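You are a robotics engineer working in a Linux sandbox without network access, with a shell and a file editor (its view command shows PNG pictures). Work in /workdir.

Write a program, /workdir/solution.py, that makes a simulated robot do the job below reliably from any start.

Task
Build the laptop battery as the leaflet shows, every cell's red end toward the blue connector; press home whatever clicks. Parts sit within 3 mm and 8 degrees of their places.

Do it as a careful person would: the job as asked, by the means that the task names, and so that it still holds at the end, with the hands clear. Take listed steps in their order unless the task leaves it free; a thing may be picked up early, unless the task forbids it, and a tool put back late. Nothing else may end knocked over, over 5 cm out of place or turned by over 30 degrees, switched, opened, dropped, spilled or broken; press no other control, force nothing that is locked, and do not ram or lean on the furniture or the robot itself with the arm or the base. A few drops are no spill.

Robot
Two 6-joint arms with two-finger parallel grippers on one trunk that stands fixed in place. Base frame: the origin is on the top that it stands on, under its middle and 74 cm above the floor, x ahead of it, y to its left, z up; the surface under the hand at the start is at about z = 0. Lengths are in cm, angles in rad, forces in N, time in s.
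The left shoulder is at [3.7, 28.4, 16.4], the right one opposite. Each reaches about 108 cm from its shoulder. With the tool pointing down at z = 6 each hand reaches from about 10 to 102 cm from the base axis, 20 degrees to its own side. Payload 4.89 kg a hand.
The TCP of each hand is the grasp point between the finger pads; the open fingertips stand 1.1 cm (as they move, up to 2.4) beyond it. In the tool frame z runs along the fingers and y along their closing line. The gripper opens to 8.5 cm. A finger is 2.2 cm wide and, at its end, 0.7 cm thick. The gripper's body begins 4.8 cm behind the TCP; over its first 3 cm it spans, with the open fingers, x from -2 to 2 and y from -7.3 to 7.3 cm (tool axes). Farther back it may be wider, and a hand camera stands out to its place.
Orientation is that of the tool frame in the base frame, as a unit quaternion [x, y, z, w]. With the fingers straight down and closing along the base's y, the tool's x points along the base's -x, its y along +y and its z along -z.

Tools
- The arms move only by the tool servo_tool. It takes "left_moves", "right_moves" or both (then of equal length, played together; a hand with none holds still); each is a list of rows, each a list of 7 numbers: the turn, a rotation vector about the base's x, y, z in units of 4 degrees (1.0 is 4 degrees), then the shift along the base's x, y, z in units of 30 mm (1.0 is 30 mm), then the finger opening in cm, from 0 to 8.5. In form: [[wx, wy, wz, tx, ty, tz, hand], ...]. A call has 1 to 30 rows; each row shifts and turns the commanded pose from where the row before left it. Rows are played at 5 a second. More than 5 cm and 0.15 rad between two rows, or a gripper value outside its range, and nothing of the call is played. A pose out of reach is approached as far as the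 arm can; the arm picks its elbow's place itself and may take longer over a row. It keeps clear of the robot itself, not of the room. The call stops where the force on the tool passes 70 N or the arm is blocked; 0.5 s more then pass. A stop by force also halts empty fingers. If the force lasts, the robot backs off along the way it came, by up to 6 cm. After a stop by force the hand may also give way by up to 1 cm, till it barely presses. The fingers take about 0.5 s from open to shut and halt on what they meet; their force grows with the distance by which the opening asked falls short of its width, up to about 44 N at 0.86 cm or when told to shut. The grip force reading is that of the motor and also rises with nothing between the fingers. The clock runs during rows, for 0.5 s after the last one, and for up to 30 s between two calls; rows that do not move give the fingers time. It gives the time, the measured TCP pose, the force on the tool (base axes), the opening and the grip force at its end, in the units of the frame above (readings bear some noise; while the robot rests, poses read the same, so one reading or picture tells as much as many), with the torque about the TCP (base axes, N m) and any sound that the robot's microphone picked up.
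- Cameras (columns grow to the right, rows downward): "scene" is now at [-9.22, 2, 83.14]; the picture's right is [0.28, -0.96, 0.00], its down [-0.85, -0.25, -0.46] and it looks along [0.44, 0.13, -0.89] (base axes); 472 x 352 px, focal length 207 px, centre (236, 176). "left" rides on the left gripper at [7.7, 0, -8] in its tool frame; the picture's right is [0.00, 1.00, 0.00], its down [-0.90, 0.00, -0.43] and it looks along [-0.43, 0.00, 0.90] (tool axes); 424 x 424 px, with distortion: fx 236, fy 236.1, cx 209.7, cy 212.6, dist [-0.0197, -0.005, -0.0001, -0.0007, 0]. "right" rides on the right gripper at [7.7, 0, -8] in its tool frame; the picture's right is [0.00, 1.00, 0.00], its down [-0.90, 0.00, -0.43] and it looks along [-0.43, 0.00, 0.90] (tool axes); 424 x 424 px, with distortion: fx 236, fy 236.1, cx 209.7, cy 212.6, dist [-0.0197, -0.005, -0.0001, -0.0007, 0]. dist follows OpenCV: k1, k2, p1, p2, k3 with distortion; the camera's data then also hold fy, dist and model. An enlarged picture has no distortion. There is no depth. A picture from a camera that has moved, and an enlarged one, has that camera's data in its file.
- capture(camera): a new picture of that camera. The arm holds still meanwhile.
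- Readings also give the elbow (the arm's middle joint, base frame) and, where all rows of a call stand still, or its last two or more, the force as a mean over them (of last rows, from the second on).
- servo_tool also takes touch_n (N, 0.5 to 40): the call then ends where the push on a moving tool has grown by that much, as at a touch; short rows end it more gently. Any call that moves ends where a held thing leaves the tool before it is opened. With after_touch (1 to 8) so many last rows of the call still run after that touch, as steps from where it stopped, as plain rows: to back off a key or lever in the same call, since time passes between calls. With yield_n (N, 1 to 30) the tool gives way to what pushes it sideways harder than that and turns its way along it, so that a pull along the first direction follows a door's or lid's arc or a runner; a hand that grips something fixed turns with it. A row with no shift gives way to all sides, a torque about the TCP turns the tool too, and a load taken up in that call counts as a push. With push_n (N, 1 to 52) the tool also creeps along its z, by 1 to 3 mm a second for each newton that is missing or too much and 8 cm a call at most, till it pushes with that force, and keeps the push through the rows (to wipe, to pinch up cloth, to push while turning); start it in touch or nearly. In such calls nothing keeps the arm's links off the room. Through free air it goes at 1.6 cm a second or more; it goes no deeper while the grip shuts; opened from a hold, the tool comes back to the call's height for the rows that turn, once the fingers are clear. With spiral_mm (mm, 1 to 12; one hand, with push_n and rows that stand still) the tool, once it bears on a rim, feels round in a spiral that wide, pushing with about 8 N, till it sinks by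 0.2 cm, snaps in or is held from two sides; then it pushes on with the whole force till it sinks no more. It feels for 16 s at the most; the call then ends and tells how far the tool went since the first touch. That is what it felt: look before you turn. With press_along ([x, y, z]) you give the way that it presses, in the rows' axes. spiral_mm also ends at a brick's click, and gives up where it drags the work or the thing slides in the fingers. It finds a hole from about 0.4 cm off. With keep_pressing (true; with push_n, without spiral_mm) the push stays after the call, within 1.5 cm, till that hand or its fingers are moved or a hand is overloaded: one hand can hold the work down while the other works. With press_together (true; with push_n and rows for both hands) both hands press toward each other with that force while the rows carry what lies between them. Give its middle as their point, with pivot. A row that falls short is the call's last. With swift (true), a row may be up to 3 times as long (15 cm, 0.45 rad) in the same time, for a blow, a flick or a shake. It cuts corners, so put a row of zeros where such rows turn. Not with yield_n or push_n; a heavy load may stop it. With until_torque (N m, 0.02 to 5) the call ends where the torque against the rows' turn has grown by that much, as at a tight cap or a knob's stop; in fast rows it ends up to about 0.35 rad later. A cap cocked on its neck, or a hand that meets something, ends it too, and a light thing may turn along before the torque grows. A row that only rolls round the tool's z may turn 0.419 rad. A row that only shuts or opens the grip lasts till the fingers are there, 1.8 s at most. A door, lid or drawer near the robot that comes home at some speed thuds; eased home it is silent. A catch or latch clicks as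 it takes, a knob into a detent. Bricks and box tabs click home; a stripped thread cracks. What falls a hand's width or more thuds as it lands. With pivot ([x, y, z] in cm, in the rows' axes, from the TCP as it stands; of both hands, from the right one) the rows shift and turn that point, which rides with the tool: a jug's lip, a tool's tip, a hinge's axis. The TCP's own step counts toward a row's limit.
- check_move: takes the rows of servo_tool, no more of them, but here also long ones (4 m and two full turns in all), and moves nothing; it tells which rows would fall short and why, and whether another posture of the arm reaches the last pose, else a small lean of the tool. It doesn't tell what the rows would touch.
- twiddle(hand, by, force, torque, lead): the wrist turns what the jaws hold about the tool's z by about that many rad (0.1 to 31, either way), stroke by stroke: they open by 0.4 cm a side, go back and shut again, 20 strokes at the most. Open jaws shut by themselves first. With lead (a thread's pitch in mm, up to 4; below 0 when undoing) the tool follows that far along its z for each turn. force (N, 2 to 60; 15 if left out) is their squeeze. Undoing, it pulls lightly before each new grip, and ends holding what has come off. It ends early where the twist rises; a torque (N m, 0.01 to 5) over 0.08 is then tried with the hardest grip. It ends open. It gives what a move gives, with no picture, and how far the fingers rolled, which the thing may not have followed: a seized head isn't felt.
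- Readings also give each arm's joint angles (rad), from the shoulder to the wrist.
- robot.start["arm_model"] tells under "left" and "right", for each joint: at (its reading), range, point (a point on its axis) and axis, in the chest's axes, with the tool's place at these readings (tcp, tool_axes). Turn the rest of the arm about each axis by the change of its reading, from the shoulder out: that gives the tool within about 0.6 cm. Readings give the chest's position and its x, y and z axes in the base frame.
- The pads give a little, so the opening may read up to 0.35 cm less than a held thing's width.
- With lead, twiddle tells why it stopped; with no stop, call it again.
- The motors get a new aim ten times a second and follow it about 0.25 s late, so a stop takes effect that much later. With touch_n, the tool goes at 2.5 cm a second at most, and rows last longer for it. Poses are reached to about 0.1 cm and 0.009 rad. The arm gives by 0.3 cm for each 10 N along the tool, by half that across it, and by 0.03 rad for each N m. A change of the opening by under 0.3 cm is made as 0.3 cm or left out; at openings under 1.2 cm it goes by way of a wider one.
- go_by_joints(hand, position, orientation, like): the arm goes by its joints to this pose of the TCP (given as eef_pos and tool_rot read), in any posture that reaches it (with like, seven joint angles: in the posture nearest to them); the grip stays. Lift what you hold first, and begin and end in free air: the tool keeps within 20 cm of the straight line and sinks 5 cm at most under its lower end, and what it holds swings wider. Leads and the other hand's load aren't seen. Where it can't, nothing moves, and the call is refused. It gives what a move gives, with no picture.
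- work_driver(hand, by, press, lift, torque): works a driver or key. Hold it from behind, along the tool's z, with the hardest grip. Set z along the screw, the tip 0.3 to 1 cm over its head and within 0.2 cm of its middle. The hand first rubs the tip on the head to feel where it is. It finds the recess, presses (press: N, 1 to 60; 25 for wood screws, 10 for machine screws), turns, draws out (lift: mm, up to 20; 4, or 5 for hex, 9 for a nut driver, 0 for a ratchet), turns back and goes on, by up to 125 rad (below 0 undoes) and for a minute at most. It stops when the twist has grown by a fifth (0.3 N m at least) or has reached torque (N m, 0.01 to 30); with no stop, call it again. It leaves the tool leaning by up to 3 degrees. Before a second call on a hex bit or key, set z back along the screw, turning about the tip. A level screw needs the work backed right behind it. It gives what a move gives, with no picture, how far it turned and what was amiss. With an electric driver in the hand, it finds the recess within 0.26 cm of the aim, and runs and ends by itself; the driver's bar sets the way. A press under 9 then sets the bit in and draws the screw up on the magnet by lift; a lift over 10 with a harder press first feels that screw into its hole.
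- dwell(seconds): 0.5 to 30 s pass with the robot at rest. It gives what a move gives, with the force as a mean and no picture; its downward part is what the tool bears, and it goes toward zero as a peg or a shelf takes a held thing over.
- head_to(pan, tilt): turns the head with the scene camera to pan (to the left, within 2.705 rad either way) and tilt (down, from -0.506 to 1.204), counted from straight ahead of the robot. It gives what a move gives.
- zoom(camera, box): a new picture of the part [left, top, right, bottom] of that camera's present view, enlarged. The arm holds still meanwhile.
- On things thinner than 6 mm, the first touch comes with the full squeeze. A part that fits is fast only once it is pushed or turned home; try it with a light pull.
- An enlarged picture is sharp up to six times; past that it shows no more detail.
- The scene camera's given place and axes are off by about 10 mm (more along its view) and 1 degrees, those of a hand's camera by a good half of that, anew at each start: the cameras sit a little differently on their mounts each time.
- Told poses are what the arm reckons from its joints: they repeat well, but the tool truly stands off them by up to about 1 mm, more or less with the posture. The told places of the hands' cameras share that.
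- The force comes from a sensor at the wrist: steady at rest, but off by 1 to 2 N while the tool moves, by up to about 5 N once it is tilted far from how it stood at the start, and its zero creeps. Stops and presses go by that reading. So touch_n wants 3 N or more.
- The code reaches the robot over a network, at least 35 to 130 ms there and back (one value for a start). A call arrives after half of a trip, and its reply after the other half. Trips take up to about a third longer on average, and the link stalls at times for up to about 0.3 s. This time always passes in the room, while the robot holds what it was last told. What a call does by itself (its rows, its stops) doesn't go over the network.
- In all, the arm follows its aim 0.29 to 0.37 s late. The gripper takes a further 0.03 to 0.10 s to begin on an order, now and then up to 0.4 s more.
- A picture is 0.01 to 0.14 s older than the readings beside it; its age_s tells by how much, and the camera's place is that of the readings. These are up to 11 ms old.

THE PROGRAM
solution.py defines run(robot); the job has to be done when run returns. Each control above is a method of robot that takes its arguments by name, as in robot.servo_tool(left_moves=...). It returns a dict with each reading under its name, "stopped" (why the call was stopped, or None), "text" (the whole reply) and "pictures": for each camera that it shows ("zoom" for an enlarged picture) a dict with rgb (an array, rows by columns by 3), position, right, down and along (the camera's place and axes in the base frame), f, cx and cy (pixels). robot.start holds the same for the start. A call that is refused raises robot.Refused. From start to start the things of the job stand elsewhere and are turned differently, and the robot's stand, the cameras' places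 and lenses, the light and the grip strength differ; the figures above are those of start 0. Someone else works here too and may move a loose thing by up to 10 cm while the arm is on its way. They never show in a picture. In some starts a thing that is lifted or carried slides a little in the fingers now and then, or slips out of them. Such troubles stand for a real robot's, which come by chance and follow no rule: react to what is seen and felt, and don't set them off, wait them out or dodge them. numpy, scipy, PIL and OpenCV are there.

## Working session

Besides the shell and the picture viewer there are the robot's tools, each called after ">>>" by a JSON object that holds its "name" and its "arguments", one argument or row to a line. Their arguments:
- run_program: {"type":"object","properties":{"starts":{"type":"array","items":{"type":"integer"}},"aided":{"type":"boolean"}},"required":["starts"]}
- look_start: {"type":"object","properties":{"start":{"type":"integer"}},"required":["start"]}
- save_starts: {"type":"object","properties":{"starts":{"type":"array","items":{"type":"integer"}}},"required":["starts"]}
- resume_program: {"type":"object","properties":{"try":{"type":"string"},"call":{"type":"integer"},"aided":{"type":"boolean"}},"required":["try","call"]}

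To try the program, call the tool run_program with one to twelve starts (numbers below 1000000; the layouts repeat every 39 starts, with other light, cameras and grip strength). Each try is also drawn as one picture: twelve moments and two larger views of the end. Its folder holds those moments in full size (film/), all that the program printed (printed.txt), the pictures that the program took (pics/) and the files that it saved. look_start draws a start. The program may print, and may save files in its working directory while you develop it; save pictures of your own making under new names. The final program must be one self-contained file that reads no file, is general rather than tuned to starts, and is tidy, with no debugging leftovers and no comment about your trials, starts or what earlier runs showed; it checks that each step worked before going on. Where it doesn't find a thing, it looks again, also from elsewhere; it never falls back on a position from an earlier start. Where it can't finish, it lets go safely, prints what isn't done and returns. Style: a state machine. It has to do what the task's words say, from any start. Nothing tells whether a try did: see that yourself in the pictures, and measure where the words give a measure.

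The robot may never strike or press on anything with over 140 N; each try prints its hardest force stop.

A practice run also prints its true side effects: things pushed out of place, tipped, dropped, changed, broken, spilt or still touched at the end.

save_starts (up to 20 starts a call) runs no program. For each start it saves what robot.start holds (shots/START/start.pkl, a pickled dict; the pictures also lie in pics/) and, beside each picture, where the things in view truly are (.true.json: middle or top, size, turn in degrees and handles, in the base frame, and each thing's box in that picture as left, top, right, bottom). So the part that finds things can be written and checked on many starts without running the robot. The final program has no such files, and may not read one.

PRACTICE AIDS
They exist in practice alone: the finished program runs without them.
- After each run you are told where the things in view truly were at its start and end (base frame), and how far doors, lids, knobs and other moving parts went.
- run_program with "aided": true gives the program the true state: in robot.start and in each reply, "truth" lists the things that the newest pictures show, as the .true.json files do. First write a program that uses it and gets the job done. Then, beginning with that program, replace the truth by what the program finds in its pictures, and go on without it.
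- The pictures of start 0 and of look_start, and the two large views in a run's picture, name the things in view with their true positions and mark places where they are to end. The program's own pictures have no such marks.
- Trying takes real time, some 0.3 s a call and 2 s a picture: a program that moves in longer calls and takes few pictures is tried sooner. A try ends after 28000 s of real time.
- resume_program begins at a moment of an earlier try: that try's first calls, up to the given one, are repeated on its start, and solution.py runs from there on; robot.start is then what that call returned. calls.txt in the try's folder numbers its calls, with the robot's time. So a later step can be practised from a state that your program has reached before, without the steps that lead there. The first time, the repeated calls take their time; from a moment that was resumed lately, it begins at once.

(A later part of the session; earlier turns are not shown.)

```bash
cd /workdir && sed -n 285,552p src/g_task.py
```

```text
    def check_hold(self):
        """Sees whether the part has slid down in the fingers."""
        arm, grip = self.arm, self.arm.grip
        if not arm.has(grip):
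            raise Trouble("the %s is no longer in the fingers" % grip.kind.name)
        views = [arm.snap(arm.part_pose.p, max(grip.kind.field, 9))]
        _, as_taken = fit(grip.kind, arm.part_pose, views, vec(0.03, 0.02, 0.03, 0.3, 1, 0.3), arm.pose.R, 0.15)
        pose, support = fit(grip.kind, arm.part_pose, views, vec(0.03, 0.02, 0.4, 0.3, 3, 0.3), arm.pose.R, 0.5)
        if support > max(0.4, as_taken + 0.12):
            grip.held = arm.pose.inverse() @ pose

    def let_go(self, arm, opening):
        arm.grip = None
        arm.set_fingers(opening)
        arm.move(backed_off(arm.aim, 1.0), step=0.35)
        arm.move(backed_off(arm.aim, HOVER), step=1.5)

    def put_down(self, arm, fall):
        """Lowers the held part, by fall at the most, onto what is under it and leaves it there."""
        arm.feel(arm.aim.raised(-fall), 4, fast_for=fall - 1.1)
        arm.move(arm.aim.raised(0.08))
        self.part.pose = arm.part_pose
        self.let_go(arm, arm.grip.opening)

    def clear_spots(self, grip):
        """Poses of the hand that put the held part down on a clear stretch of the board, the best first."""
        arm, bench, kind = self.arm, self.bench, grip.kind
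        along = max(np.eye(3), key=lambda axis: (abs(axis @ grip.landing) < 0.75) * (axis @ kind.size))
        resting, floor, things = axes(along, -grip.landing).T, bench.floor(), self.things(arm) + self.bases
        options = []
        for (u, v), yaw in product(Bench.CLEARINGS, range(0, 360, 45)):
            pose = bench.board @ Pose((u, v, grip.landing_height), turn(UP, yaw) @ resting)
            if arm.side * (pose.p[1] - bench.board.p[1]) > -14 and all(map(bench.over_board, pose(corners(kind.size + 1)))):
                tool, room = grip.tool_at(pose), min(solid.distance(pose(kind.points)).min() for solid in things)
                awkward = abs(arm.roll(tool)) / 90 + 2 * abs(np.sin(np.radians(yaw))) + 3 * (pose.cm_from(grip.part_pose) < 3)
                if room > 0.8:
                    options.append((pose.cm_from(arm.pose) / 25 + awkward - min(room, 4), tool))
        return [tool for _, tool in sorted(options, key=lambda option: option[0])
                if arm.clearance(tool, grip.opening, things) > 0.6 and arm.clearance(tool.raised(0.3), grip.width, floor) > 0.1]

    def workable(self, tool):
        """Whether the held part, put down from this pose, leaves room for a grip that gets on with it."""
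        kind, pose = self.part.kind, laid_flat(tool @ self.arm.grip.held)
        return self.any_room(chain(kind.fitting_grips(pose, self.place), kind.righting_grips(pose)))

    def is_free(self, tool, stops):
        """Carries the held part to over a spot, and looks whether something has come to lie there meanwhile."""
        arm = self.arm
        arm.move(*stops, step=2.5)
        view = arm.snap(tool(arm.grip.held.p), 14)
        view.hide([self.part.kind.solid(arm.part_pose)], 0.4)
        self.bench.take_in(view)
        return arm.clearance(tool, arm.grip.opening, self.things(arm), arm.load) > 0.4

    def note_fall(self, pose):
        """Expects the part, which has left the fingers at pose, to lie below that."""
        bench, part = self.bench, self.part
        rest = bench.top + 0.6 if bench.over_shell(pose.p) else bench.ground(pose.p)
        part.pose = pose.raised(min(0, rest + min(part.kind.size) / 2 - pose.p[2]))
        part.proven = part.pressed = part.inverted = False
        bench.sighted = bench.sighted and not bench.over_shell(pose.p, 5)

    # fitting

    def feel_in(self, seat):
        """Lowers the part at and round its seat, going on from wherever it got lower, till it sinks in; False if never."""
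        arm, bench, kind = self.arm, self.bench, self.place.kind
        battery, opening = bench.battery(), arm.grip.width + kind.release
        drop = next(d for d in np.arange(0, 1.3, 0.05) if d > 1.1 or arm.clearance(arm.grip.tool_at(seat.raised(d)), opening, battery) > -0.03)
        drop = drop if drop > 0.18 and not kind.snaps else -0.1 - 0.04 * kind.gentle

        def gap_at(spot):
            along, across, around = spot * kind.steps
            goal = arm.grip.tool_at(seat.shifted(bench.shell.R @ vec(along, across, 0)) @ spin(UP, around))
            over = goal.raised(kind.entry + 0.1)
            arm.move(arm.aim.raised(np.clip(over.p[2] - arm.aim.p[2], 0, 0.5)), over, step=0.7)
            arm.settle()
            if arm.feel(goal.raised(drop), kind.gentle):
                arm.play([arm.aim.raised(0.03)])
            return arm.pose.p[2] - goal.p[2]

        nudges = sorted(product(range(-3, 4), range(-3, 4), (0, 1, -1)), key=lambda n: np.linalg.norm(n * vec(1.1, 1, 1.9)))
        gaps, centre = {}, (0, 0, 0)
        while len(gaps) < 23:
            spot = next(spot for spot in (tuple(np.add(centre, nudge)) for nudge in nudges) if spot not in gaps)
            gaps[spot] = gap_at(spot)
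            if self.snapped or gaps[spot] < max(kind.caught, drop + 0.15):
                return True
            if gaps[spot] < gaps[centre] - 0.12:
                centre = spot
        lowest = min(gaps, key=gaps.get)
        sunk = kind.snaps and gaps[lowest] < min(np.median(list(gaps.values())) - 0.15, kind.caught + 0.3)
        return sunk and gap_at(lowest) < gaps[lowest] + 0.08

    @property
    def snapped(self):
        """Whether a catch has been heard to take for the place that is being filled."""
        return self.place.kind.snaps and self.left.snaps + self.right.snaps > self.place.snaps_before

    def tips_on(self, x):
        """The hand that stands with its shut fingertips on the part's top, x along from its middle."""
        arm, pose, kind = self.arm, self.part.pose, self.part.kind
        top, across = pose((x, 0, kind.size[2] / 2)), pose.R @ np.cross(kind.closing, UP)
        return min((shut_tips(top, sign * across) for sign in (1, -1)), key=lambda tips: abs(arm.roll(tips) - arm.roll(arm.aim) / 2))

    def height_under(self, tips):
        """How much higher than expected the shut fingertips meet the part."""
        self.arm.feel(tips.raised(-0.7), 5, fast_for=self.arm.aim.p[2] - tips.p[2] - 0.8)
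        return self.arm.pose.p[2] - tips.p[2]


class Assembly(Crew):
    """The state machine.  Each state is a method that returns the name of the next state."""

    TRIES, SETBACKS = 16, 80
    CALIBRATION_VIEWS = ((90, 36, 24, 18, 0), (90, -8, 19, 12, 0), (0, 4, 22, 12, -8), (0, 2, 32, 12, 0), (0, 4, 22, 12, 8),
                         (-90, -8, 19, 12, 0), (-90, 36, 24, 18, 0))

    def __init__(self, robot):
        super().__init__(robot)
        self.troubles = (Trouble, robot.Refused, ArithmeticError, ValueError, RuntimeError, cv2.error)
        self.setbacks = 0
        self.grip = None        # the grip that is planned
        self.lost = None        # where a part was last expected in vain
        self.heights = []       # how much too high the part that was put in last stands, at each point felt

    def run(self):
        state = "survey"
        while state != "end":
            try:
                state = getattr(self, state)()
            except self.troubles as trouble:
                print("%s: %s" % (state, trouble))
                self.setbacks += 1
                state = "end" if self.setbacks > self.SETBACKS + 4 else "leave" if self.setbacks > self.SETBACKS else "recover"
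        missing = [str(place) for place in (self.bench.places if self.bench else leaflet_steps()) if not place.filled]
        print("Not done: " + "; ".join(missing) if missing else "The battery is built.")

    # getting to know the bench

    def survey(self):
        """Finds the lower shell by the red plus signs on its floor."""
        for middle in (10, -5, 25):
            for arm in self.arms:
                arm.move(arm.aim.raised(max(0, 38 - arm.aim.p[2])), self.post(arm, middle))
            for arm, view in [(arm, arm.snap()) for arm in self.arms]:
                dark = view.blobs(view.value < 0.4 * np.percentile(view.value, 85), 1.8)
                for spot in sorted((m for m, area, _ in dark if 50 < area < 400 and 12 < m[0] < 58), key=lambda m: m[0]):
                    shell = find_crosses(arm.snap(spot, 31), 1.0 + FLOOR)[0]
                    if shell is not None:
                        self.bench = Bench(shell)
                        return "calibrate"
        print("The lower shell is nowhere to be seen.")
        return "leave"

    def calibrate(self):
        """Finds how each camera sits on its hand, from the plus signs seen from several ways, and makes the arms agree."""
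        bench = self.bench
        near = bearing(-bench.shell.R[:, 1])
        for arm in self.arms:
            if arm.calibrated:
                continue
            self.make_way(arm, bench.shell.p)
            target, sightings, solids = bench.shell(CROSSES.mean(axis=0) - X), [], self.solids(arm)
            for swing, zenith, distance, off, aside in self.CALIBRATION_VIEWS:
                goal = viewpoint(target + aside * bench.shell.R[:, 0], distance, zenith, near + swing, off)
                stops = arm.clearance(goal, OPEN, solids) > 0.8 and arm.route(goal, solids)
                if stops:
                    arm.move(*stops, opening=OPEN)
                    view = arm.snap(target, 22)
                    sightings.append((view, find_crosses(view, bench.top + FLOOR, bench.shell)[1]))
            if sum(len(crosses) >= 4 for _, crosses in sightings) < 4:
                raise Trouble("too few views of the plus signs")
            shell, error = solve_mount(arm, sightings, bench.shell)
            if error > 0.06:
                arm.mount = Pose((0, 0, 0))
                raise Trouble("the views of the plus signs disagree")
            if self.other(arm).calibrated:
                arm.offset = bench.shell.p - shell.p
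                arm.snap()
            else:
                bench.board = bench.shell = shell
            arm.calibrated = True
        return "take_stock"

    def take_stock(self):
        """Finds the leaflet, which the arms must not touch, and the loose parts."""
        bench, arm = self.bench, self.right
        self.make_way(arm, bench.shell.p)
        for height, stations in ((27, (-8, 7)), (32, (0, 14)), (32, (-14, 0))):
            views = []
            for u in stations:
                self.go(arm, Pose(bench.board((u, 1, height)), turn(UP, bearing(bench.board.R[:, 1])) @ turn(Y, -8) @ DOWN))
                views.append(arm.snap())
                bench.take_in(arm.snap(bench.board((23, -3, 1)), 19))
            leaflet = find_leaflet(*views, leaflet_pose(bench.board((2, 17, -1)), bearing(bench.board.R[:, 0])))
            if leaflet is not None:
                bench.leaflet, bench.leaflet_width = leaflet, LEAFLET_SIZE[0] + 1
                break
        self.to_post(arm)
        for arm, u in product((self.right, self.left), (10, 37)):
            bench.take_in(arm.snap(bench.board((-arm.side * u, 3, 0)), 44))
        return "choose"

    def search(self):
        """Looks round where a part was lost, then all over the bench from several places, till none of its kind is missing."""
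        bench, kind = self.bench, self.place.kind
        for view in self.searching_views():
            bench.take_in(view)
            if bench.wanted(kind) <= 0:
                return "choose"
        self.place.searched = True
        if bench.rejected or bench.known(kind):
            bench.rejected = []
            return "choose"
        print("A %s is nowhere to be found." % kind.name)
        return "leave"

    def searching_views(self):
        bench, (lost, self.lost) = self.bench, (self.lost, None)
        if lost is not None:
            arm = self.left if lost[1] - bench.board.p[1] > 13 else self.right
            self.make_way(arm, lost)
            for zenith, azimuth in ((8, 180), (30, 240), (30, 120)):
                if self.look(arm, lost, 30, zenith, azimuth):
                    yield arm.snap(lost, 28)
        for (x, height), u in product(((31, 30), (22, 24), (42, 36)), (0, 18, -18, 36, -36)):
            arm, below = self.left if u < 0 else self.right, vec(x, bench.board.p[1] - u, 0)
            self.make_way(arm, below)
            stops = arm.route(Pose(below + height * UP, turn(Y, 8) @ DOWN), self.solids(arm))
            if stops:
                arm.move(*stops, opening=OPEN)
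                for ahead, aside in product((-10, 12), (-10, 10)):
                    yield arm.snap(below + (ahead, aside, 0), 28)

    # getting hold of a part

    def choose(self):
        """Takes the leaflet's next open place and a part for it."""
        bench = self.bench
        place = self.place = next((place for place in bench.places if not place.filled), None)
        if place is None:
            return "leave"
        if place.upright:
            return "inspect"
        if place.tries == 0:
            place.snaps_before = self.left.snaps + self.right.snaps
        place.tries += 1
        if place.tries > self.TRIES:
            print("The %s could not be put in." % place)
            return "leave"
        parts = bench.known(place.kind)
        if bench.wanted(place.kind) > 0 and not (place.searched and parts):
            return "search"
        self.part = min(parts, key=lambda part: (part.failures, not bench.over_shell(part.pose.p, 3), part.pose.cm_from(bench.shell)))
        return "examine"

    def examine(self):
        """Measures the part from close by, and chooses the hand and the grip."""
        bench, part, kind = self.bench, self.part, self.part.kind
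        on_left = part.pose.p[1] - bench.board.p[1] > (-14 if kind is CELL else 14)
        for self.arm in self.arms if on_left else self.arms[::-1]:
            if np.linalg.norm((part.pose.p - self.arm.base)[:2]) > 92:
                continue
            if not (kind is COVER and bench.over_shell(part.pose.p, 4)):
                self.sight_shell(self.arm)
            self.make_way(self.arm, part.pose.p)
```

```bash
cd /workdir && cat runs/029_start42/printed.txt | cut -c1-220 | head -60
```

```text
real 3001 s | 12 seen, off: [] | 46 notes:   File "solution.py", line 2548, in run |   File "solution.py", line 1972, in run |   File "solution.py", line 2517, in g | KeyboardInterrupt
```

```bash
cd /workdir && cat dev/trace.py dev/x_goon.py dev/log.py; grep -v "^\[\|^   " runs/029_start42/trace.txt | uniq -c | cut -c1-200 | head -100
```

```text
import traceback, copy, sys, os
STATES='survey calibrate take_stock search choose examine clear_way nudge pick hand_over set_aside insert press check prop_up inspect straighten recover leave'.split()
LIMIT=[3000]; ASM=[None]; CALLS=[0]; T0=time.time()
KEY={'cell':'green battery','upper shell':'upper battery','lower shell':'lower battery'}
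def _near(kind,p):
    T=[t for t in TRUTH[0] if KEY.get(kind.name,kind.name) in t['name']]
    return min(T,key=lambda t:np.linalg.norm(np.array(t['centre'])-p)) if T else None
def _truth(kind,p):
    t=_near(kind,p)
    return 'T%s y%d t%d'%(t['centre'],t.get('yaw'),t.get('tilt')) if t else ''
FITS=[]; DEPTH=[0]
_fit=fit
def fit(kind,start,views,spread,frame=np.eye(3),reach=0.5):
    pose,s=_fit(kind,start,views,spread,frame,reach)
    FITS.append(dict(state=TAG[0],kind=kind.name,start=(start.p,start.R),views=[v.index for v in views],spread=spread,frame=frame,reach=reach,pose=(pose.p,pose.R),support=s))
    if not DEPTH[0]:
        d=frame.T@(pose.p-start.p); w=np.degrees(frame.T@rotvec(pose.R@start.R.T))
        print('   #%d %s v%s sup %.2f %s y%.1f t%.1f d%s w%s %s'%(len(FITS)-1,kind.name[-9:],[v.index for v in views],s,pose.p,bearing(pose.R[:,0]),angle_between(pose.R[:,2],UP),d,w.round(1),_truth(kind,pose.p)))
    return pose,s
def _quiet(cls,name,show):
    f=cls.__dict__[name]
    def g(self,*a,**k):
        DEPTH[0]+=1
        try: r=f(self,*a,**k)
        finally: DEPTH[0]-=1
        if not DEPTH[0]: show(self,r,a)
        return r
    setattr(cls,name,g)
def _showfit(word):
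    return lambda s,r,a:print('   %s %s v%s #%d sup %.2f %s y%.1f t%.1f R2%s %s'%(word,s.name[-9:],[v.index for v in a[1]],len(FITS)-1,r[1],r[0].p,bearing(r[0].R[:,0]),angle_between(r[0].R[:,2],UP),r[0].R[2],_truth(s,r[0].p)))
_quiet(Kind,'recognise',_showfit('recognise'))
_quiet(StandingPlate,'measure',_showfit('standing'))
_quiet(Bench,'take_in',lambda s,r,a:print('   take_in v%d'%a[0].index,{k.name[-5:]:s.wanted(k) for k in LOOSE_KINDS if s.wanted(k)}))
_feel=Arm.feel
def feel(self,goal,*a,**k):
    r=_feel(self,goal,*a,**k); asm=ASM[0]
    gap=' in shell %s'%(asm.bench.shell@asm.place.seat).local(self.part_pose.p) if TAG[0]=='insert' and self.grip else ''
    if r or TAG[0]!='pick': print('   feel',a,'touch' if r else 'free','left',self.pose.p-goal.p,'F',self.force,'w',self.width,gap)
    return r
Arm.feel=feel
_mv=Arm.move
def mv(self,*stops,**k):
    try: return _mv(self,*stops,**k)
    except Trouble as t:
        if 'fell short' in str(t): print('   SHORT goal',stops[-1].p,stops[-1].R[:,2],'pose',self.pose.p,'deg %.1f'%self.pose.degrees_from(stops[-1]),'elbow %.1f roll %d'%(self.elbow_room(self.pose),self.roll(self.pose)),'F',self.force)
        raise
Arm.move=mv
_push=Arm.push
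def push(self,*a):
    z=self.pose.p[2]; n=self.snaps; _push(self,*a); print('   push snaps',self.snaps-n,'F',self.force,'dz %.2f'%(self.pose.p[2]-z))
Arm.push=push
_read=Arm.read
def read(self,reply):
    _read(self,reply); NOW[0]=reply.get('t',0)
    for l in reply['text'].split('\n'):
        if not l.startswith(('t:','left','right','chest','head','stops so far')) and 'as much as was asked' not in l: print('   !!',l[:200],'t=%.1f'%NOW[0],self.pose.p)
Arm.read=read
_mount=solve_mount
def solve_mount(arm,sightings,shell):
    r=_mount(arm,sightings,shell); print('   mount',arm.name,[len(c) for _,c in sightings],'rms %.3f'%r[1],r[0].p,'y%.2f'%bearing(r[0].R[:,0])); return r
_ms=measure_shell
def measure_shell(views,shell):
    r=_ms(views,shell); T=[t for t in TRUTH[0] if 'lower battery' in t['name']]
    FITS.append(dict(state=TAG[0],kind='lower shell',start=(shell.p,shell.R),views=[v.index for v in views],pose=(r.p,r.R) if r else None))
    print('   shell v%d'%views[0].index,'%s y%.2f d%s'%(r.p,bearing(r.R[:,0]),shell.local(r.p)[:2]) if r else None,T[0]['centre'] if T else ''); return r
_plan=Crew.plan_grip
def plan_grip(self,*a):
    t=time.time(); g=_plan(self,*a)
    print('   plan',self.arm.name,'%s cost %.1f open %.2f roll %d z%s%s'%(g.purpose,g.cost,g.opening,self.arm.roll(g.tool),g.tool.R[:,2],' grounded'*bool(g.grounded)) if g else None,'%.1fs'%(time.time()-t)); return g
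Crew.plan_grip=plan_grip
_hold=Crew.check_hold
def check_hold(self,*a):
    arm=self.arm; before=arm.part_pose; r=_hold(self,*a); t=_near(self.part.kind,before.p)
    if t: print('   HOLD %s truth-expected (tool axes) %s tilt %d; taken %s'%(self.part.kind.name[-9:],(np.array(t['centre'])-before.p)@arm.pose.R,t['tilt'],(arm.part_pose.p-before.p)@arm.pose.R))
    return r
Crew.check_hold=check_hold
_take=Crew.take
def take(self,grip):
    try: _take(self,grip)
    finally: print('   take w %.2f (%.2f)'%(self.arm.width,grip.width),'F',self.arm.force)
Crew.take=take
LAST={}
def verdict(asm):
    sh=[t for t in TRUTH[0] if 'lower battery' in t['name']]
    if not sh: return
    S=flat_pose(np.array(sh[0]['centre'])*(1,1,0)+(0,0,1),sh[0]['yaw'])
    for i,pl in enumerate(asm.bench.places):
        t=_near(pl.kind,S(pl.seat.p))
        if t and np.linalg.norm(S.local(t['centre'])-pl.seat.p)<1.5:
            LAST[i]=(S.local(t['centre'])-pl.seat.p,wrap(t['yaw']-sh[0]['yaw'],360 if pl.kind.twins==(0,) else 180),t['tilt'])
_snap2=Arm.snap
def snap2(self,*a,**k):
    v=_snap2(self,*a,**k)
    if ASM[0].bench: verdict(ASM[0])
    return v
Arm.snap=snap2
def _state(name):
    f=getattr(Assembly,name)
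    def g(self):
        TAG[0]=name
        if time.time()-T0>LIMIT[0]: raise KeyboardInterrupt
        if name not in('choose',): print('[%s] t=%.0f call=%d %s'%(name,NOW[0],CALLS[0],('%s %s'%(self.place.kind.name,self.place.seat.p[:2])) if self.place and name in('examine','search') else ''),flush=True)
        if name=='choose': checkpoint(self)
        try: r=f(self)
        except (Trouble,self.left.robot.Refused): raise
        except Exception:
            print('EXC '+traceback.format_exc()[-900:].replace('\n','\n   ')); raise
        if name=='take_stock':
            print('   leaflet',self.bench.leaflet.p,self.bench.leaflet_width,'clutter',[c.pose.p for c in self.bench.clutter],'offset',self.right.offset)
            print('   '+'; '.join('%s %s %d'%(p.kind.name[-5:],p.pose.p.round(1),bearing(p.pose.R[:,0])) for p in self.bench.parts))
        if name=='press': print('   heights',np.array(self.heights),'snapped',self.snapped)
        return after(self,name,r)
    setattr(Assembly,name,g)
for n in STATES: _state(n)
def checkpoint(asm): pass
def after(asm,name,r): return r
START=int(os.getcwd().split('start')[-1]) if 'start' in os.getcwd() else -1
class Counted:
    def __init__(s,r): s._r=r
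    def __getattr__(s,k):
        f=getattr(s._r,k)
        if k in('start','Refused'): return f
        def g(*a,**kw): CALLS[0]+=1; return f(*a,**kw)
        return g
def run(robot):
    out=open('trace.txt','w'); real=sys.stdout
    class Tee:
        def write(s,x): out.write(x); out.flush()
        def flush(s): pass
    sys.stdout=Tee()
    try:
        asm=ASM[0]=Assembly(Counted(robot)); asm.run()
    except BaseException: print(traceback.format_exc())
    bad=[]
    for i,(d,y,t) in sorted(LAST.items()):
        k=asm.bench.places[i].kind; print('   FINAL',i,k.name,d,y,t)
        if np.linalg.norm(d)>0.25 or abs(y)>6 or (t>6 and k is not CELL): bad.append('%d:%s%s y%d t%d'%(i,k.name[-5:],d.round(1),y,t))
    sys.stdout=real; out.close()
    save(fits=FITS)
    L=open('trace.txt').read().split('\n')
    notes=[l[:70] for l in L if l and not l.startswith(('[','   '))]
    print('real %.0f s | %d seen, off: %s | %d notes:'%(time.time()-T0,len(LAST),bad,len(notes)),' | '.join(notes[-4:]))
_upr=Slab.uprightness
def uprightness(self,end,view):
    r=_upr(self,end,view); print('   upright v%d %.1f scale %d top way'%(view.index,r,view.scale(end.p)),end.R[:,1],'end',end.p); FITS.append(dict(state='upright',kind=self.name,views=[view.index],end=(end.p,end.R),merit=r)); return r
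Slab.uprightness=uprightness
_cs=Crew.clear_spots
def clear_spots(self,grip):
    r=_cs(self,grip); print('   spots',len(r),'failures',self.part.failures); return r
Crew.clear_spots=clear_spots
_lr=Crew.low_route
def low_route(self,arm,goal,*a,**k):
    r=_lr(self,arm,goal,*a,**k)
    if r is None: print('   no low route to',goal.p,'clear start %.2f goal %.2f'%tuple(arm.clearance(p,arm.grip.width,self.solids(arm),arm.load) for p in (arm.aim,goal)))
    return r
Crew.low_route=low_route
_ti=Bench.take_in
def take_in(self,view,*a):
    n=list(self.parts); r=_ti(self,view,*a)
    if TAG[0] not in('take_stock',):
        for p in self.parts:
            if p not in n: print('   NEW v%d'%view.index,p.kind.name,p.pose.p,_truth(p.kind,p.pose.p))
    return r
Bench.take_in=take_in
# dev: skip a place that cannot be filled and go on
def after(asm,name,r):
    if r=='leave' and name in('choose','search') and asm.place is not None:
        print('SKIPPED',asm.place); asm.place.filled=True; asm.place.seat=asm.place.seat.raised(-30)
        asm.bench.parts=[p for p in asm.bench.parts if p.kind is not asm.place.kind or p.failures<2]
        return 'choose'
    return r
Assembly.TRIES=10


# ======== dev logging
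import pickle, time
np.set_printoptions(precision=2, suppress=True, linewidth=220)
LOG = []; TAG = ['']; TRUTH = [[]]; NOW = [0]
_snap = Arm.snap
def snap(self, target=None, field=None):
    robot = self.robot; orig = robot.zoom; got = {}
    class P:
        def __getattr__(s, k): return getattr(robot, k)
        def zoom(s, **kw): got['r'] = orig(**kw); return got['r']
    self.robot = P()
    try: v = _snap(self, target, field)
    finally: self.robot = robot
    r = got['r']; TRUTH[0] = r.get('truth', []); pic = dict(r['pictures']['zoom'])
    v.index = len(LOG)
    LOG.append(dict(tag=TAG[0], arm=self.name, pic=pic, tool=(self.pose.p, self.pose.R), width=self.width, truth=TRUTH[0], target=target, bias=self.bias, offset=self.offset,
                    mount=(self.mount.p, self.mount.R), white=self.white))
    return v
Arm.snap = snap
def save(**kw): pickle.dump(dict(log=LOG, **kw), open('log.pkl', 'wb'))
      1 pick: the fingers missed the contact plate
      1 recover: the part slipped out of the fingers
      3 pick: the fingers missed the contact plate
      1 recover: the part slipped out of the fingers
      5 pick: the fingers missed the contact plate
      1 pick: the part slipped out of the fingers
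      1 The contact plate at (-11.2, -0.2) cm from the shell's middle could not be put in.
      1 SKIPPED contact plate at (-11.2, -0.2) cm from the shell's middle
      1 insert: the contact plate does not go in
      1 The thermal fuse is not where it was expected.
      1 set_aside: the part slipped out of the fingers
      1 The thermal fuse is not where it was expected.
      1 The cell clamp is not where it was expected.
      1 The connector is not where it was expected.
      1 The protection board is not where it was expected.
      3 pick: the fingers missed the protection board
      2 pick: the protection board seems to have moved
      1 insert: the left arm fell short
      1 pick: the fingers missed the protection board
      1 The protection board at (-0.9, 2.4) cm from the shell's middle could not be put in.
      1 SKIPPED protection board at (-0.9, 2.4) cm from the shell's middle
      2 The cell clamp is not where it was expected.
      1 pick: the right arm was stopped: stopped in row 2 (right hand): the force on the tool passed its limit at 70 N (the readings are from after the stop); the commanded pose is now the measured on
      2 The cell clamp is not where it was expected.
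      1 pick: the fingers missed the cell clamp
      2 The cell clamp is not where it was expected.
      3 pick: the fingers missed the cell clamp
      1 Traceback (most recent call last):
      1   File "solution.py", line 2548, in run
      1   File "solution.py", line 1972, in run
      1   File "solution.py", line 2517, in g
      1 KeyboardInterrupt
      1 
```

View /workdir/runs/029_start42/film.png

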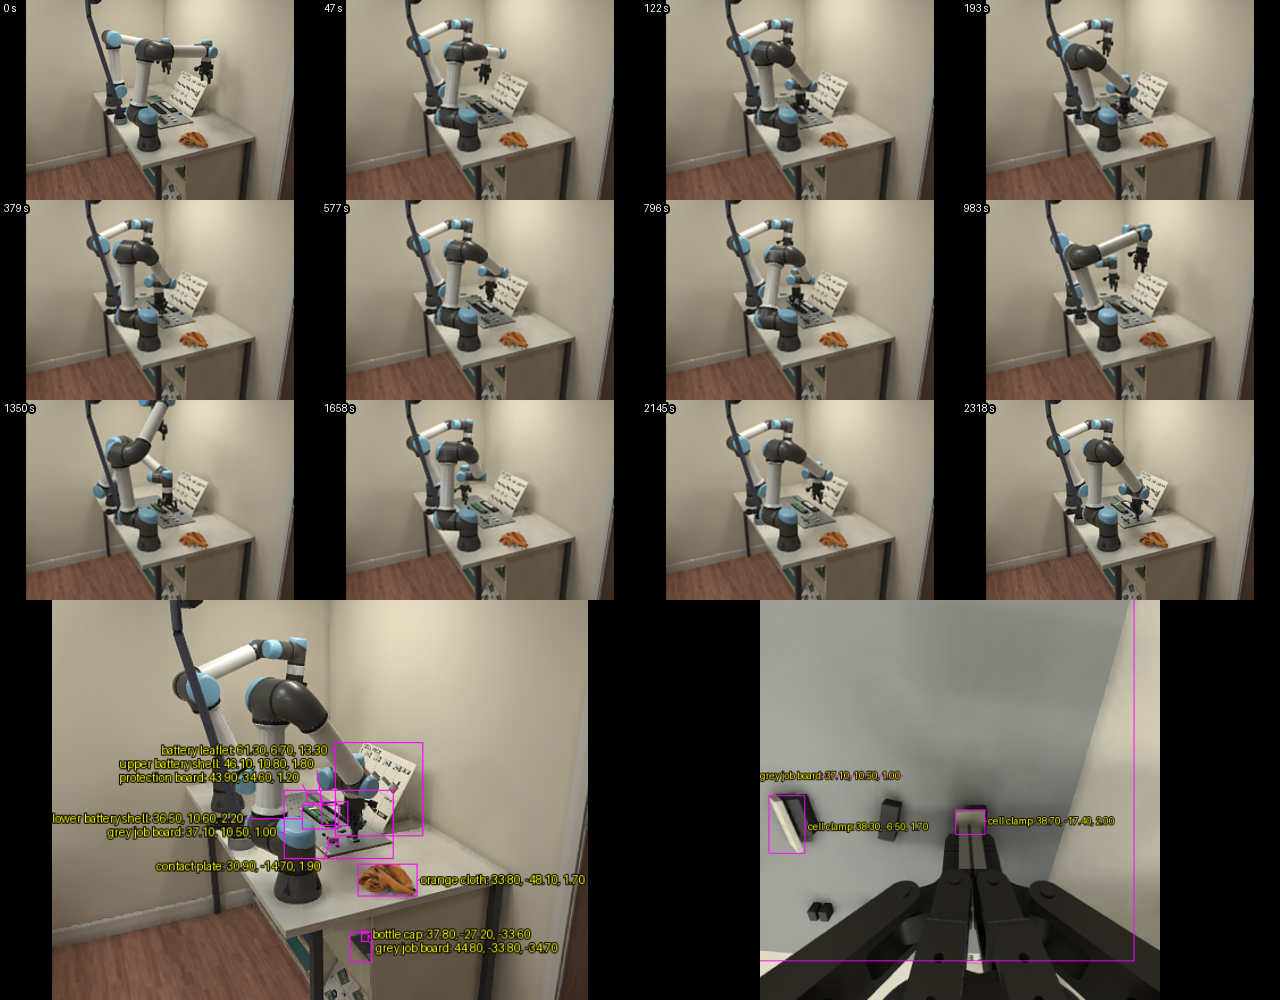

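```bash
cd /workdir && sed -n 1,110p runs/029_start42/trace.txt | cut -c1-230
```

```text
[survey] t=0 call=0 
[calibrate] t=6 call=5 
   mount left [6, 6, 6, 6, 6, 6, 6] rms 0.006 [34.77 10.57  1.06] y-90.01
   mount right [6, 6, 6, 6, 6, 6, 6] rms 0.029 [34.82 10.5   1.17] y-89.98
[take_stock] t=55 call=55 
   take_in v19 {'plate': 3, 'cell': 6, ' fuse': 1, 'ector': 1, 'board': 1, 'clamp': 1, 'shell': 1}
   take_in v21 {'cell': 6, ' fuse': 1, 'ector': 1, 'board': 1, 'clamp': -1, 'shell': 1}
   take_in v22 {'cell': 6, ' fuse': 1, 'clamp': -1}
   take_in v23 {'cell': 6, 'clamp': -1}
   take_in v24 {'cell': 1, 'board': -1, 'clamp': -1, 'shell': -1}
   take_in v25 {'board': -1, 'clamp': -1, 'shell': -1}
   leaflet [51.2   6.74  0.06] 43.0 clutter [array([ 35.9 , -42.01,   2.06])] offset [-0.05  0.07 -0.11]
   plate [28.3 -6.9  1.9] 90; clamp [30.1  8.7  2.1] -177; clamp [36.5 -7.4  2.1] -81; plate [ 28.3 -10.7   1.9] 90; plate [ 28.3 -18.3   1.9] 90; plate [ 28.3 -14.5   1.9] 90; clamp [ 36.5 -12.6   2.1] -99; clamp [ 36.5 -17.8   2
[examine] t=64 call=69 contact plate [-11.18  -0.25]
   shell v26 [34.78 10.54  1.06] y-89.94 d[0.03 0.01] [34.8, 10.5, 2.2]
   recognise act plate v[28, 29, 30] #30 sup 0.71 [28.29 -6.9   1.94] y90.1 t0.0 R2[0. 0. 1.] T[28.3, -7.0, 1.9] y-90 t0
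   take_in v28 {'board': -1, 'clamp': -1, 'shell': -1}
   plan right fit cost 0.0 open 5.60 roll 51 z[-0.  0. -1.] 1.7s
[pick] t=85 call=89 
   #31 act plate v[31] sup 0.88 [28.36 -6.91  1.94] y89.7 t0.0 d[ 0.08 -0.01 -0.  ] w[-0.   0.  -0.5] T[28.3, -7.0, 1.9] y-90 t0
   take w 0.00 (4.60) F [-3.6 -0.1  9.1]
pick: the fingers missed the contact plate
[recover] t=100 call=96 
   !! stopped in row 1 (right hand): the held thing left the tool; the commanded pose is now the measured one t=100.8 [28.37 -6.68  5.05]
recover: the part slipped out of the fingers
[recover] t=101 call=97 
   feel (20,) free left [-0.05 -0.03  0.  ] F [-0.2 -0.1 -0.1] w 0.6 
[examine] t=104 call=99 contact plate [-11.18  -0.25]
   recognise act plate v[32, 33, 34] #48 sup 0.74 [ 28.29 -10.69   1.94] y90.2 t0.0 R2[0. 0. 1.] T[28.3, -10.8, 1.9] y-90 t0
   take_in v32 {'board': -1, 'clamp': -1, 'shell': -1}
   plan right fit cost 0.0 open 5.60 roll 55 z[-0.  0. -1.] 2.0s
[pick] t=116 call=109 
   #49 act plate v[35] sup 0.88 [ 28.36 -10.69   1.94] y89.6 t0.0 d[ 0.07  0.   -0.  ] w[-0.   0.  -0.6] T[28.3, -10.8, 1.9] y-90 t0
   take w 0.00 (4.60) F [-3.6 -0.1 12.6]
pick: the fingers missed the contact plate
[recover] t=128 call=114 
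   feel (20,) free left [0.11 0.07 0.03] F [-0.2 -0.2 -0.9] w 0.68 
[examine] t=133 call=117 contact plate [-11.18  -0.25]
   recognise act plate v[36, 37, 38] #66 sup 0.70 [ 28.3  -14.49   1.96] y90.2 t0.0 R2[0. 0. 1.] T[28.3, -14.6, 1.9] y-90 t0
   take_in v36 {'board': -1, 'clamp': -1, 'shell': -1}
   plan right fit cost 0.0 open 5.60 roll 61 z[-0.  0. -1.] 1.7s
[pick] t=145 call=127 
   #67 act plate v[39] sup 0.92 [ 28.37 -14.5    1.96] y89.6 t0.0 d[ 0.07 -0.01 -0.  ] w[-0.   0.  -0.5] T[28.3, -14.6, 1.9] y-90 t0
   take w 0.00 (4.60) F [-4.  -0.4 10.5]
pick: the fingers missed the contact plate
[recover] t=159 call=134 
   feel (20,) free left [-0.02 -0.02  0.06] F [ 0.  -0.6 -0.4] w 0.65 
[examine] t=164 call=137 contact plate [-11.18  -0.25]
   recognise act plate v[40, 41, 42] #84 sup 0.68 [ 28.31 -18.3    1.95] y90.1 t0.0 R2[-0.  0.  1.] T[28.3, -18.4, 1.9] y-90 t0
   take_in v40 {'board': -1, 'clamp': -1, 'shell': -1}
   plan right fit cost 0.0 open 5.60 roll 67 z[-0. -0. -1.] 1.7s
[pick] t=175 call=147 
   #85 act plate v[43] sup 0.92 [ 28.39 -18.29   1.95] y89.6 t0.0 d[ 0.08  0.01 -0.  ] w[-0.   0.  -0.5] T[28.3, -18.4, 1.9] y-90 t0
   take w 0.00 (4.60) F [-5.4 -0.1 13.6]
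pick: the fingers missed the contact plate
[recover] t=188 call=152 
   !! stopped in row 1 (right hand): the held thing left the tool; the commanded pose is now the measured one t=189.0 [ 28.09 -18.35   5.07]
recover: the part slipped out of the fingers
[recover] t=189 call=153 
   feel (20,) free left [-0.01 -0.04 -0.02] F [ 0.  -0.1 -0.5] w 0.57 
[examine] t=193 call=155 contact plate [-11.18  -0.25]
   recognise act plate v[44, 45, 46] #102 sup 0.74 [28.37 -6.92  1.92] y90.1 t0.0 R2[0. 0. 1.] T[28.4, -7.0, 1.9] y-90 t0
   take_in v44 {'board': -1, 'clamp': -1, 'shell': -1}
   plan right fit cost 0.0 open 5.60 roll -128 z[-0. -0. -1.] 1.9s
[pick] t=204 call=165 
   #103 act plate v[47] sup 0.41 [28.38 -6.84  1.92] y89.1 t0.0 d[ 0.    0.08 -0.  ] w[-0.  0. -1.] T[28.4, -7.0, 1.9] y-90 t0
   take w 0.00 (4.60) F [-4.  -0.1 10. ]
pick: the fingers missed the contact plate
[recover] t=213 call=170 
   feel (20,) free left [0.09 0.   0.04] F [ 0.1 -0.3 -0.3] w 0.6 
[examine] t=218 call=173 contact plate [-11.18  -0.25]
   recognise act plate v[48, 49, 50] #120 sup 0.74 [ 28.41 -10.7    1.93] y90.1 t0.0 R2[-0.  0.  1.] T[28.4, -10.8, 1.9] y-90 t0
   take_in v48 {'board': -1, 'clamp': -1, 'shell': -1}
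   plan right fit cost 0.0 open 5.60 roll -124 z[-0. -0. -1.] 2.0s
[pick] t=231 call=185 
   #121 act plate v[51] sup 0.38 [ 28.39 -10.65   1.93] y89.9 t0.0 d[-0.03  0.05 -0.  ] w[-0.   0.  -0.2] T[28.4, -10.8, 1.9] y-90 t0
   take w 0.00 (4.60) F [-4.3 -0.1 11.9]
pick: the fingers missed the contact plate
[recover] t=241 call=190 
   feel (20,) free left [-0.01 -0.02  0.  ] F [ 0.4  0.  -0.3] w 0.68 
[examine] t=246 call=193 contact plate [-11.18  -0.25]
   recognise act plate v[52, 53, 54] #138 sup 0.70 [ 28.37 -14.51   1.95] y90.2 t0.0 R2[-0.  0.  1.] T[28.4, -14.6, 1.9] y-90 t0
   take_in v52 {'board': -1, 'clamp': -1, 'shell': -1}
   plan right fit cost 0.0 open 5.60 roll -118 z[-0. -0. -1.] 1.9s
[pick] t=257 call=203 
   #139 act plate v[55] sup 0.44 [ 28.36 -14.45   1.95] y89.8 t0.0 d[-0.01  0.05 -0.  ] w[-0.   0.  -0.4] T[28.4, -14.6, 1.9] y-90 t0
   take w 0.00 (4.60) F [-0.6 -0.4  9.3]
pick: the fingers missed the contact plate
[recover] t=267 call=208 
   feel (20,) free left [-0.07 -0.08  0.07] F [ 0.4 -0.2 -0.9] w 0.6 
[examine] t=272 call=211 contact plate [-11.18  -0.25]
   recognise act plate v[56, 57, 58] #155 sup 0.58 [ 28.46 -18.3    1.94] y89.9 t0.0 R2[ 0. -0.  1.] T[28.5, -18.4, 1.9] y-90 t0
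   take_in v56 {'board': -1, 'clamp': -1, 'shell': -1}
   plan right fit cost 0.0 open 5.60 roll -112 z[ 0.  0. -1.] 1.9s
[pick] t=283 call=221 
   #156 act plate v[59] sup 0.39 [ 28.48 -18.29   1.94] y90.1 t0.0 d[ 0.02  0.02 -0.  ] w[-0.  -0.   0.2] T[28.5, -18.4, 1.9] y-90 t0
   take w 0.00 (4.60) F [-2.9 -0.5 13.3]
pick: the fingers missed the contact plate
[recover] t=293 call=226 
   feel (20,) free left [-0.14  0.03  0.04] F [-0.2 -0.1 -0.7] w 0.6 
[examine] t=298 call=229 contact plate [-11.18  -0.25]
   recognise act plate v[60, 61, 62] #173 sup 0.60 [28.44 -6.9   1.92] y89.7 t0.0 R2[-0. -0.  1.] T[28.4, -7.0, 1.9] y-90 t0
   take_in v60 {'board': -1, 'clamp': -1, 'shell': -1}
   plan right fit cost 1.0 open 5.60 roll 44 z[-0.   -0.21 -0.98] 2.0s
[pick] t=319 call=242 
   #174 act plate v[63] sup 0.69 [28.48 -6.88  1.92] y89.7 t0.0 d[ 0.04  0.02 -0.  ] w[-0.  0. -0.] T[28.4, -7.0, 1.9] y-90 t0
   take w 0.00 (4.60) F [-2.3  0.6  6.8]
pick: the fingers missed the contact plate
[recover] t=332 call=247 
   feel (20,) free left [-0.03 -0.13  0.1 ] F [-0.4  0.1 -0.5] w 0.6 
```

```bash
cd /workdir && cat src/b_arm.py
```

```text
# ---------------------------------------------------------------- the arms

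class Trouble(Exception):
    """A step did not work out; the state machine decides what comes next."""


CAMERA = Pose((7.7, 0, -8), turn(Y, -25.5) @ turn(UP, 90))
OPEN = 8.5
PAD_HALF = 1.1
UPPER_ARM, FOREARM, WRIST_LINK, WRIST_TO_TCP, WRIST_OFFSET = 42.5, 39.2, 10.0, 24.2, 13.35
FOLDED, ROLL_RANGE = 17.5, 169
TRAVEL_HEIGHT = 9.5
PALM = (((-2, 2), (-6.5, 6.5), (-7.8, -5.2)), ((-3.8, 3.8), (-4.3, 4.3), (-14, -7.8)),
        ((4, 9.6), (-2.6, 2.6), (-11.5, -7.3)), ((-5.6, -3.8), (-2.6, 2.6), (-12, -7.4)))
FINGER_BOXES = 8


def fingertip(opening):
    """How far the fingertips stand beyond the TCP."""
    return np.sqrt(32.66 - (opening / 2 - 0.53) ** 2) - 3.32


def hand_boxes(opening):
    """The fingers and then the rest of the hand as boxes, each given by its ranges along the tool's axes."""
    tip, face = fingertip(opening), opening / 2
    finger = np.array([((-PAD_HALF, PAD_HALF), (face, face + 0.68), (tip - 3.7, tip)),
                       ((-0.75, 0.75), (face + 0.68, face + 1.35), (tip - 3.2, tip - 0.6)),
                       ((-1.4, 1.4), (face + 0.3, face + 2.2), (tip - 4.8, tip - 3.2)),
                       ((-1.7, 1.7), (face + 0.3, face + 3.2), (tip - 7, tip - 4.8))])
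    return np.vstack([finger, finger * [[1], [-1], [1]], PALM])


def hand_solids(tool, opening):
    return [Solid(tool @ Pose(box.mean(axis=1)), np.ptp(box, axis=1)) for box in hand_boxes(opening)]


@lru_cache(maxsize=None)
def hand_points(opening):
    return np.vstack([skin(box, np.clip(np.ptp(box, axis=1).min() / 2, 0.35, 1.2)) for box in hand_boxes(opening)])


class Arm:
    """One arm with its gripper and its camera."""

    def __init__(self, robot, name):
        self.robot, self.name = robot, name
        self.side = 1 if name == "left" else -1
        self.base = np.add(robot.start["chest position"], robot.start["arm_model"][name]["point"][0])
        self.lens = robot.start["pictures"][name]
        self.mount, self.white, self.calibrated = Pose((0, 0, 0)), None, False
        self.offset = np.zeros(3)   # from this arm's pictures to the frame that both arms share
        self.bias = np.zeros(3)     # from its pose readings to that frame
        self.snaps = 0
        self.station = None         # the name of the place where it waits
        self.grip = None            # how it holds a part
        self.read(robot.start)
        self.aim, self.opening = self.pose, OPEN
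        self.align(self.lens)

    @property
    def load(self):
        """Points of the held part, in the tool's frame."""
        return None if self.grip is None else self.grip.held(self.grip.kind.points)

    @property
    def part_pose(self):
        return self.pose @ self.grip.held

    # readings

    def read(self, reply):
        rotation = Rotation.from_quat(reply[self.name + "_tool_rot"]).as_matrix()
        self.pose = Pose(reply[self.name + "_eef_pos"] + self.bias, rotation)
        self.width = reply[self.name + "_gripper_width"]
        self.force = np.array(reply[self.name + "_wrist_force"])
        self.snaps += any("snap" in line or "click" in line for line in reply["text"].splitlines() if line.startswith("heard"))

    def align(self, picture):
        """Brings the pose readings into line with the place that a picture tells for the camera."""
        change = picture["position"] + self.offset - self.pose(CAMERA.p)
        self.bias, self.pose, self.aim = self.bias + change, self.pose.shifted(change), self.aim.shifted(change)

    # kinematics

    def wrist(self, p, z):
        """The wrist's middle, the way that the arm points, and the way from the forearm's end to the wrist."""
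        middle = p - WRIST_TO_TCP * z
        out = (middle - self.base)[:2]
        pan = np.arctan2(out[1], out[0]) + self.side * np.arcsin(min(1, WRIST_OFFSET / np.linalg.norm(out)))
        ahead = vec(np.cos(pan), np.sin(pan), 0)
        return middle, ahead, unit(np.cross(z, np.cross(UP, ahead)))

    def roll(self, pose):
        z, x = pose.R[:, 2], -pose.R[:, 0]
        link = self.wrist(pose.p, z)[2]
        return np.degrees(np.arctan2(np.cross(x, link) @ z, link @ x))

    def posed(self, p, z, roll):
        return Pose(p, axes(-turn(-z, roll) @ self.wrist(p, z)[2], z))

    def forearm_end(self, pose):
        """How far out from the shoulder, and how far up, the forearm ends."""
        middle, ahead, link = self.wrist(pose.p, pose.R[:, 2])
        joint = middle - WRIST_LINK * link - self.base
        return joint @ ahead, joint[2]

    def elbow_room(self, pose):
        """How much farther the wrist is from the shoulder than where the arm folds onto itself."""
        return np.hypot(*self.forearm_end(pose)) - FOLDED

    def links(self, pose):
        """Middles of balls of 5 cm radius that fill the wrist and the forearm; None if the pose is beyond reach."""
        z = pose.R[:, 2]
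        middle, ahead, link = self.wrist(pose.p, z)
        joint, (out, up) = middle - WRIST_LINK * link, self.forearm_end(pose)
        span = np.hypot(out, up)
        if not 10 < span < UPPER_ARM + FOREARM - 0.7 or np.linalg.norm((middle - self.base)[:2]) < 20:
            return None
        lift = np.arctan2(up, out) + np.arccos((span ** 2 + UPPER_ARM ** 2 - FOREARM ** 2) / (2 * span * UPPER_ARM))
        elbow = self.base + UPPER_ARM * (np.cos(lift) * ahead + np.sin(lift) * UP)
        spine = [pose.p - 16 * z, middle, middle - 4 * z, middle + 3 * link, joint - 4 * link, joint,
                 self.base + out * ahead + up * UP, elbow]
        return np.vstack([np.linspace(a, b, 4) for a, b in zip(spine, spine[1:])])

    def clearance(self, pose, opening, solids, load=None):
        """The least distance from the hand, its load and the arm to the solids; negative if the pose won't do."""
        balls = self.links(pose)
        if balls is None:
            return -9.0
        hand = hand_points(round(opening, 1))
        points = pose(hand if load is None else np.vstack([hand, load]))
        least = min(9.0, self.elbow_room(pose), (ROLL_RANGE - abs(self.roll(pose))) / 2)
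        for solid in solids:
            least = min(least, solid.distance(balls).min() - 5)
            if solid.distance(pose.p)[0] < 20:
                least = min(least, solid.distance(points).min())
        return least

    def sweep(self, a, b, step=4.0, swing=7.5):
        """Poses from a to b, with the wrist rolling the way that its range allows."""
        roll_a, roll_b = self.roll(a), self.roll(b)
        count = int(np.ceil(max(a.cm_from(b) / step, a.degrees_from(b) / swing, 1e-6)))
        plain = a.degrees_from(b) < 20 and abs(roll_b - roll_a) < 180
        rotation = rotvec(b.R @ a.R.T)
        while True:
            poses = []
            for t in np.arange(1, count + 1) / count:
                p = a.p + (b.p - a.p) * t
                if plain:
                    poses.append(Pose(p, Rotation.from_rotvec(rotation * t).as_matrix() @ a.R))
                else:
                    z = unit(a.R[:, 2] * (1 - t) + b.R[:, 2] * t)
                    poses.append(self.posed(p, z, roll_a + (roll_b - roll_a) * t))
            widest = max(p.degrees_from(q) for p, q in zip([a] + poses, poses))
            if widest <= swing + 0.3:
                return poses
            count = int(np.ceil(count * widest / swing))

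    def trail(self, start, stops, **pace):
        return [p for a, b in zip([start] + stops, stops) for p in self.sweep(a, b, **pace)]

    def rows(self, poses, opening):
        return [[float(v) for v in (*np.degrees(rotvec(b.R @ a.R.T)) / 4, *(b.p - a.p) / 3, opening)]
                for a, b in zip([self.aim] + poses, poses)]

    # planning

    def reaches(self, stops):
        """Asks the robot whether it can pass through these poses."""
        for step in (2.5, 4, 6, 9, 14, 22, 40):
            poses = self.trail(self.aim, stops, step=step, swing=3 * step)
            if len(poses) <= 30:
                break
        try:
            reply = self.robot.check_move(**{self.name + "_moves": self.rows(poses[:30], self.opening)})
        except self.robot.Refused:
            return False
        return "every row is in reach" in reply["text"]

    def route(self, goal, solids, opening=OPEN, then=(), ways=()):
        """Stops on a free way to goal, from where the arm can also go on through the poses of then; or None.

        The given ways are tried before the arm's own.
        """
        start, load = self.aim, self.load
        opening = opening if self.grip is None else self.grip.width
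        margin = min(1.0, *(self.clearance(end, opening, solids, load) for end in (start, goal))) - 0.05
        if self.links(goal) is None:
            return None
        height = max(TRAVEL_HEIGHT, min(start.p[2], goal.p[2]))
        risen, over = (pose.raised(max(0, height - pose.p[2])) for pose in (start, goal))
        middle = self.posed(vec(31, (start.p[1] + goal.p[1]) / 2, max(height, 18)), -UP, (self.roll(start) + self.roll(goal)) / 2)
        backed = [pose.shifted(vec(np.clip(pose.p[0], 30, 36) - pose.p[0], 0, 3)) for pose in (risen, over)]
        refusals = 0
        for stops in (*ways, [goal], [risen, over, goal], [risen, middle, over, goal], [risen, *backed, over, goal],
                      [risen, middle, goal], [middle, goal]):
            stops = [b for a, b in zip([start] + stops, stops) if a.cm_from(b) > 0.01 or a.degrees_from(b) > 0.1] or [goal]
            poses = self.trail(start, stops, step=2.0, swing=10)
            room = (self.clearance(p, opening, solids, load) - self.berth(p, start, goal, margin) for p in poses)
            if refusals < 2 + len(ways) and all(r >= 0 for r in room):
                if self.reaches(stops + list(then)):
                    return stops
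                refusals += 1
        return None

    @staticmethod
    def berth(pose, start, goal, at_ends):
        """The room to leave round the arm: more in mid-way, where it is fast and cuts corners."""
        away = min(np.linalg.norm((pose.p - end.p)[:2]) for end in (start, goal))
        return min(1.4, at_ends + 0.2 * away)

    # moving

    def play(self, poses, **options):
        """Runs through the poses, one to a row; True if a touch ended it."""
        for first in range(0, len(poses), 30):
            batch = poses[first:first + 30]
            reply = self.robot.servo_tool(**{self.name + "_moves": self.rows(batch, self.opening)}, **options)
            self.read(reply)
            self.station = None
            stopped = reply["stopped"]
            self.aim = self.pose if stopped else batch[-1]
            if not stopped:
                continue
            if "as much as was asked" in stopped:
                return True
            if "left the tool" in stopped:
                raise Trouble("the part slipped out of the fingers")
            raise Trouble("the %s arm was stopped: %s" % (self.name, stopped))
        return False

    def move(self, *stops, opening=None, step=4.0):
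        """Goes through free air to the last stop and makes sure that it got there."""
        if opening is not None and self.grip is None:
            self.opening = opening
        goal = stops[-1]
        self.play(self.trail(self.aim, list(stops), step=step) + [goal])
        for attempt in range(5):
            if self.is_at(goal, 0.14, 0.7) or not self.is_at(goal, 4, 20) or np.linalg.norm(self.force) > 12:
                break
            if attempt % 2:
                self.aim = self.pose
            self.play(self.sweep(self.aim, goal, step=1.0) + [goal])
        if not self.is_at(goal, 0.3, 1.5):
            raise Trouble("the %s arm fell short" % self.name)

    def is_at(self, goal, cm, degrees):
        return self.pose.cm_from(goal) < cm and self.pose.degrees_from(goal) < degrees

    def settle(self):
        """Trims the last of the sideways error off the pose, for a close fit."""
        goal = self.aim
        for _ in range(4):
            error = (goal.p - self.pose.p) * (1, 1, 0)
            if np.linalg.norm(error) < 0.045:
                return
            self.play([goal.shifted(0.7 * error)])
            self.aim = goal

    def feel(self, goal, force=4.0, step=0.12, fast_for=0.0):
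        """Creeps straight to goal, the first stretch briskly; True if it met something on the way."""
        way = goal.p - self.aim.p
        fast_for = min(fast_for, np.linalg.norm(way) - 0.05)
        poses, start = [], self.aim
        if fast_for > 0:
            start = Pose(self.aim.p + unit(way) * fast_for, goal.R)
            poses = self.sweep(self.aim, start, step=0.45)
        return self.play(poses + self.sweep(start, goal, step=step) + [goal], touch_n=force)

    def push(self, most, lowest):
        """Presses straight down, ever harder, till a catch snaps, the force is reached or the TCP is as low as told."""
        snaps = self.snaps
        for _ in range(12):
            if self.snaps > snaps or self.force[2] > most - 2 or self.pose.p[2] < lowest:
                return
            self.play([self.aim.raised(-min(0.25, 0.03 * (most - self.force[2])))])

    def set_fingers(self, opening):
        self.opening = min(OPEN, opening)
        self.play([self.aim] * 2)

    def has(self, grip):
        """Whether the fingers stand as far apart as they should in that grip."""
        return max(0.06, grip.width - 0.38) < self.width < grip.width + 0.35

    def snap(self, target=None, field=None):
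        """A picture, enlarged round target so that it spans field cm there."""
        box = [0.0, 0.0, 424.0, 424.0]
        if target is not None:
            x, y, depth = (self.pose @ CAMERA @ self.mount).local(target)
            f = self.lens["f"]
            half = np.clip(f * field / 2 / depth, 35.5, 211)
            middle = np.clip(vec(self.lens["cx"] + f * x / depth, self.lens["cy"] + f * y / depth), half, 424 - half)
            box = [float(v) for v in (*(middle - half), *(middle + half))]
        picture = self.robot.zoom(camera=self.name, box=box)["pictures"]["zoom"]
        self.align(picture)
        return View(picture, self)
```

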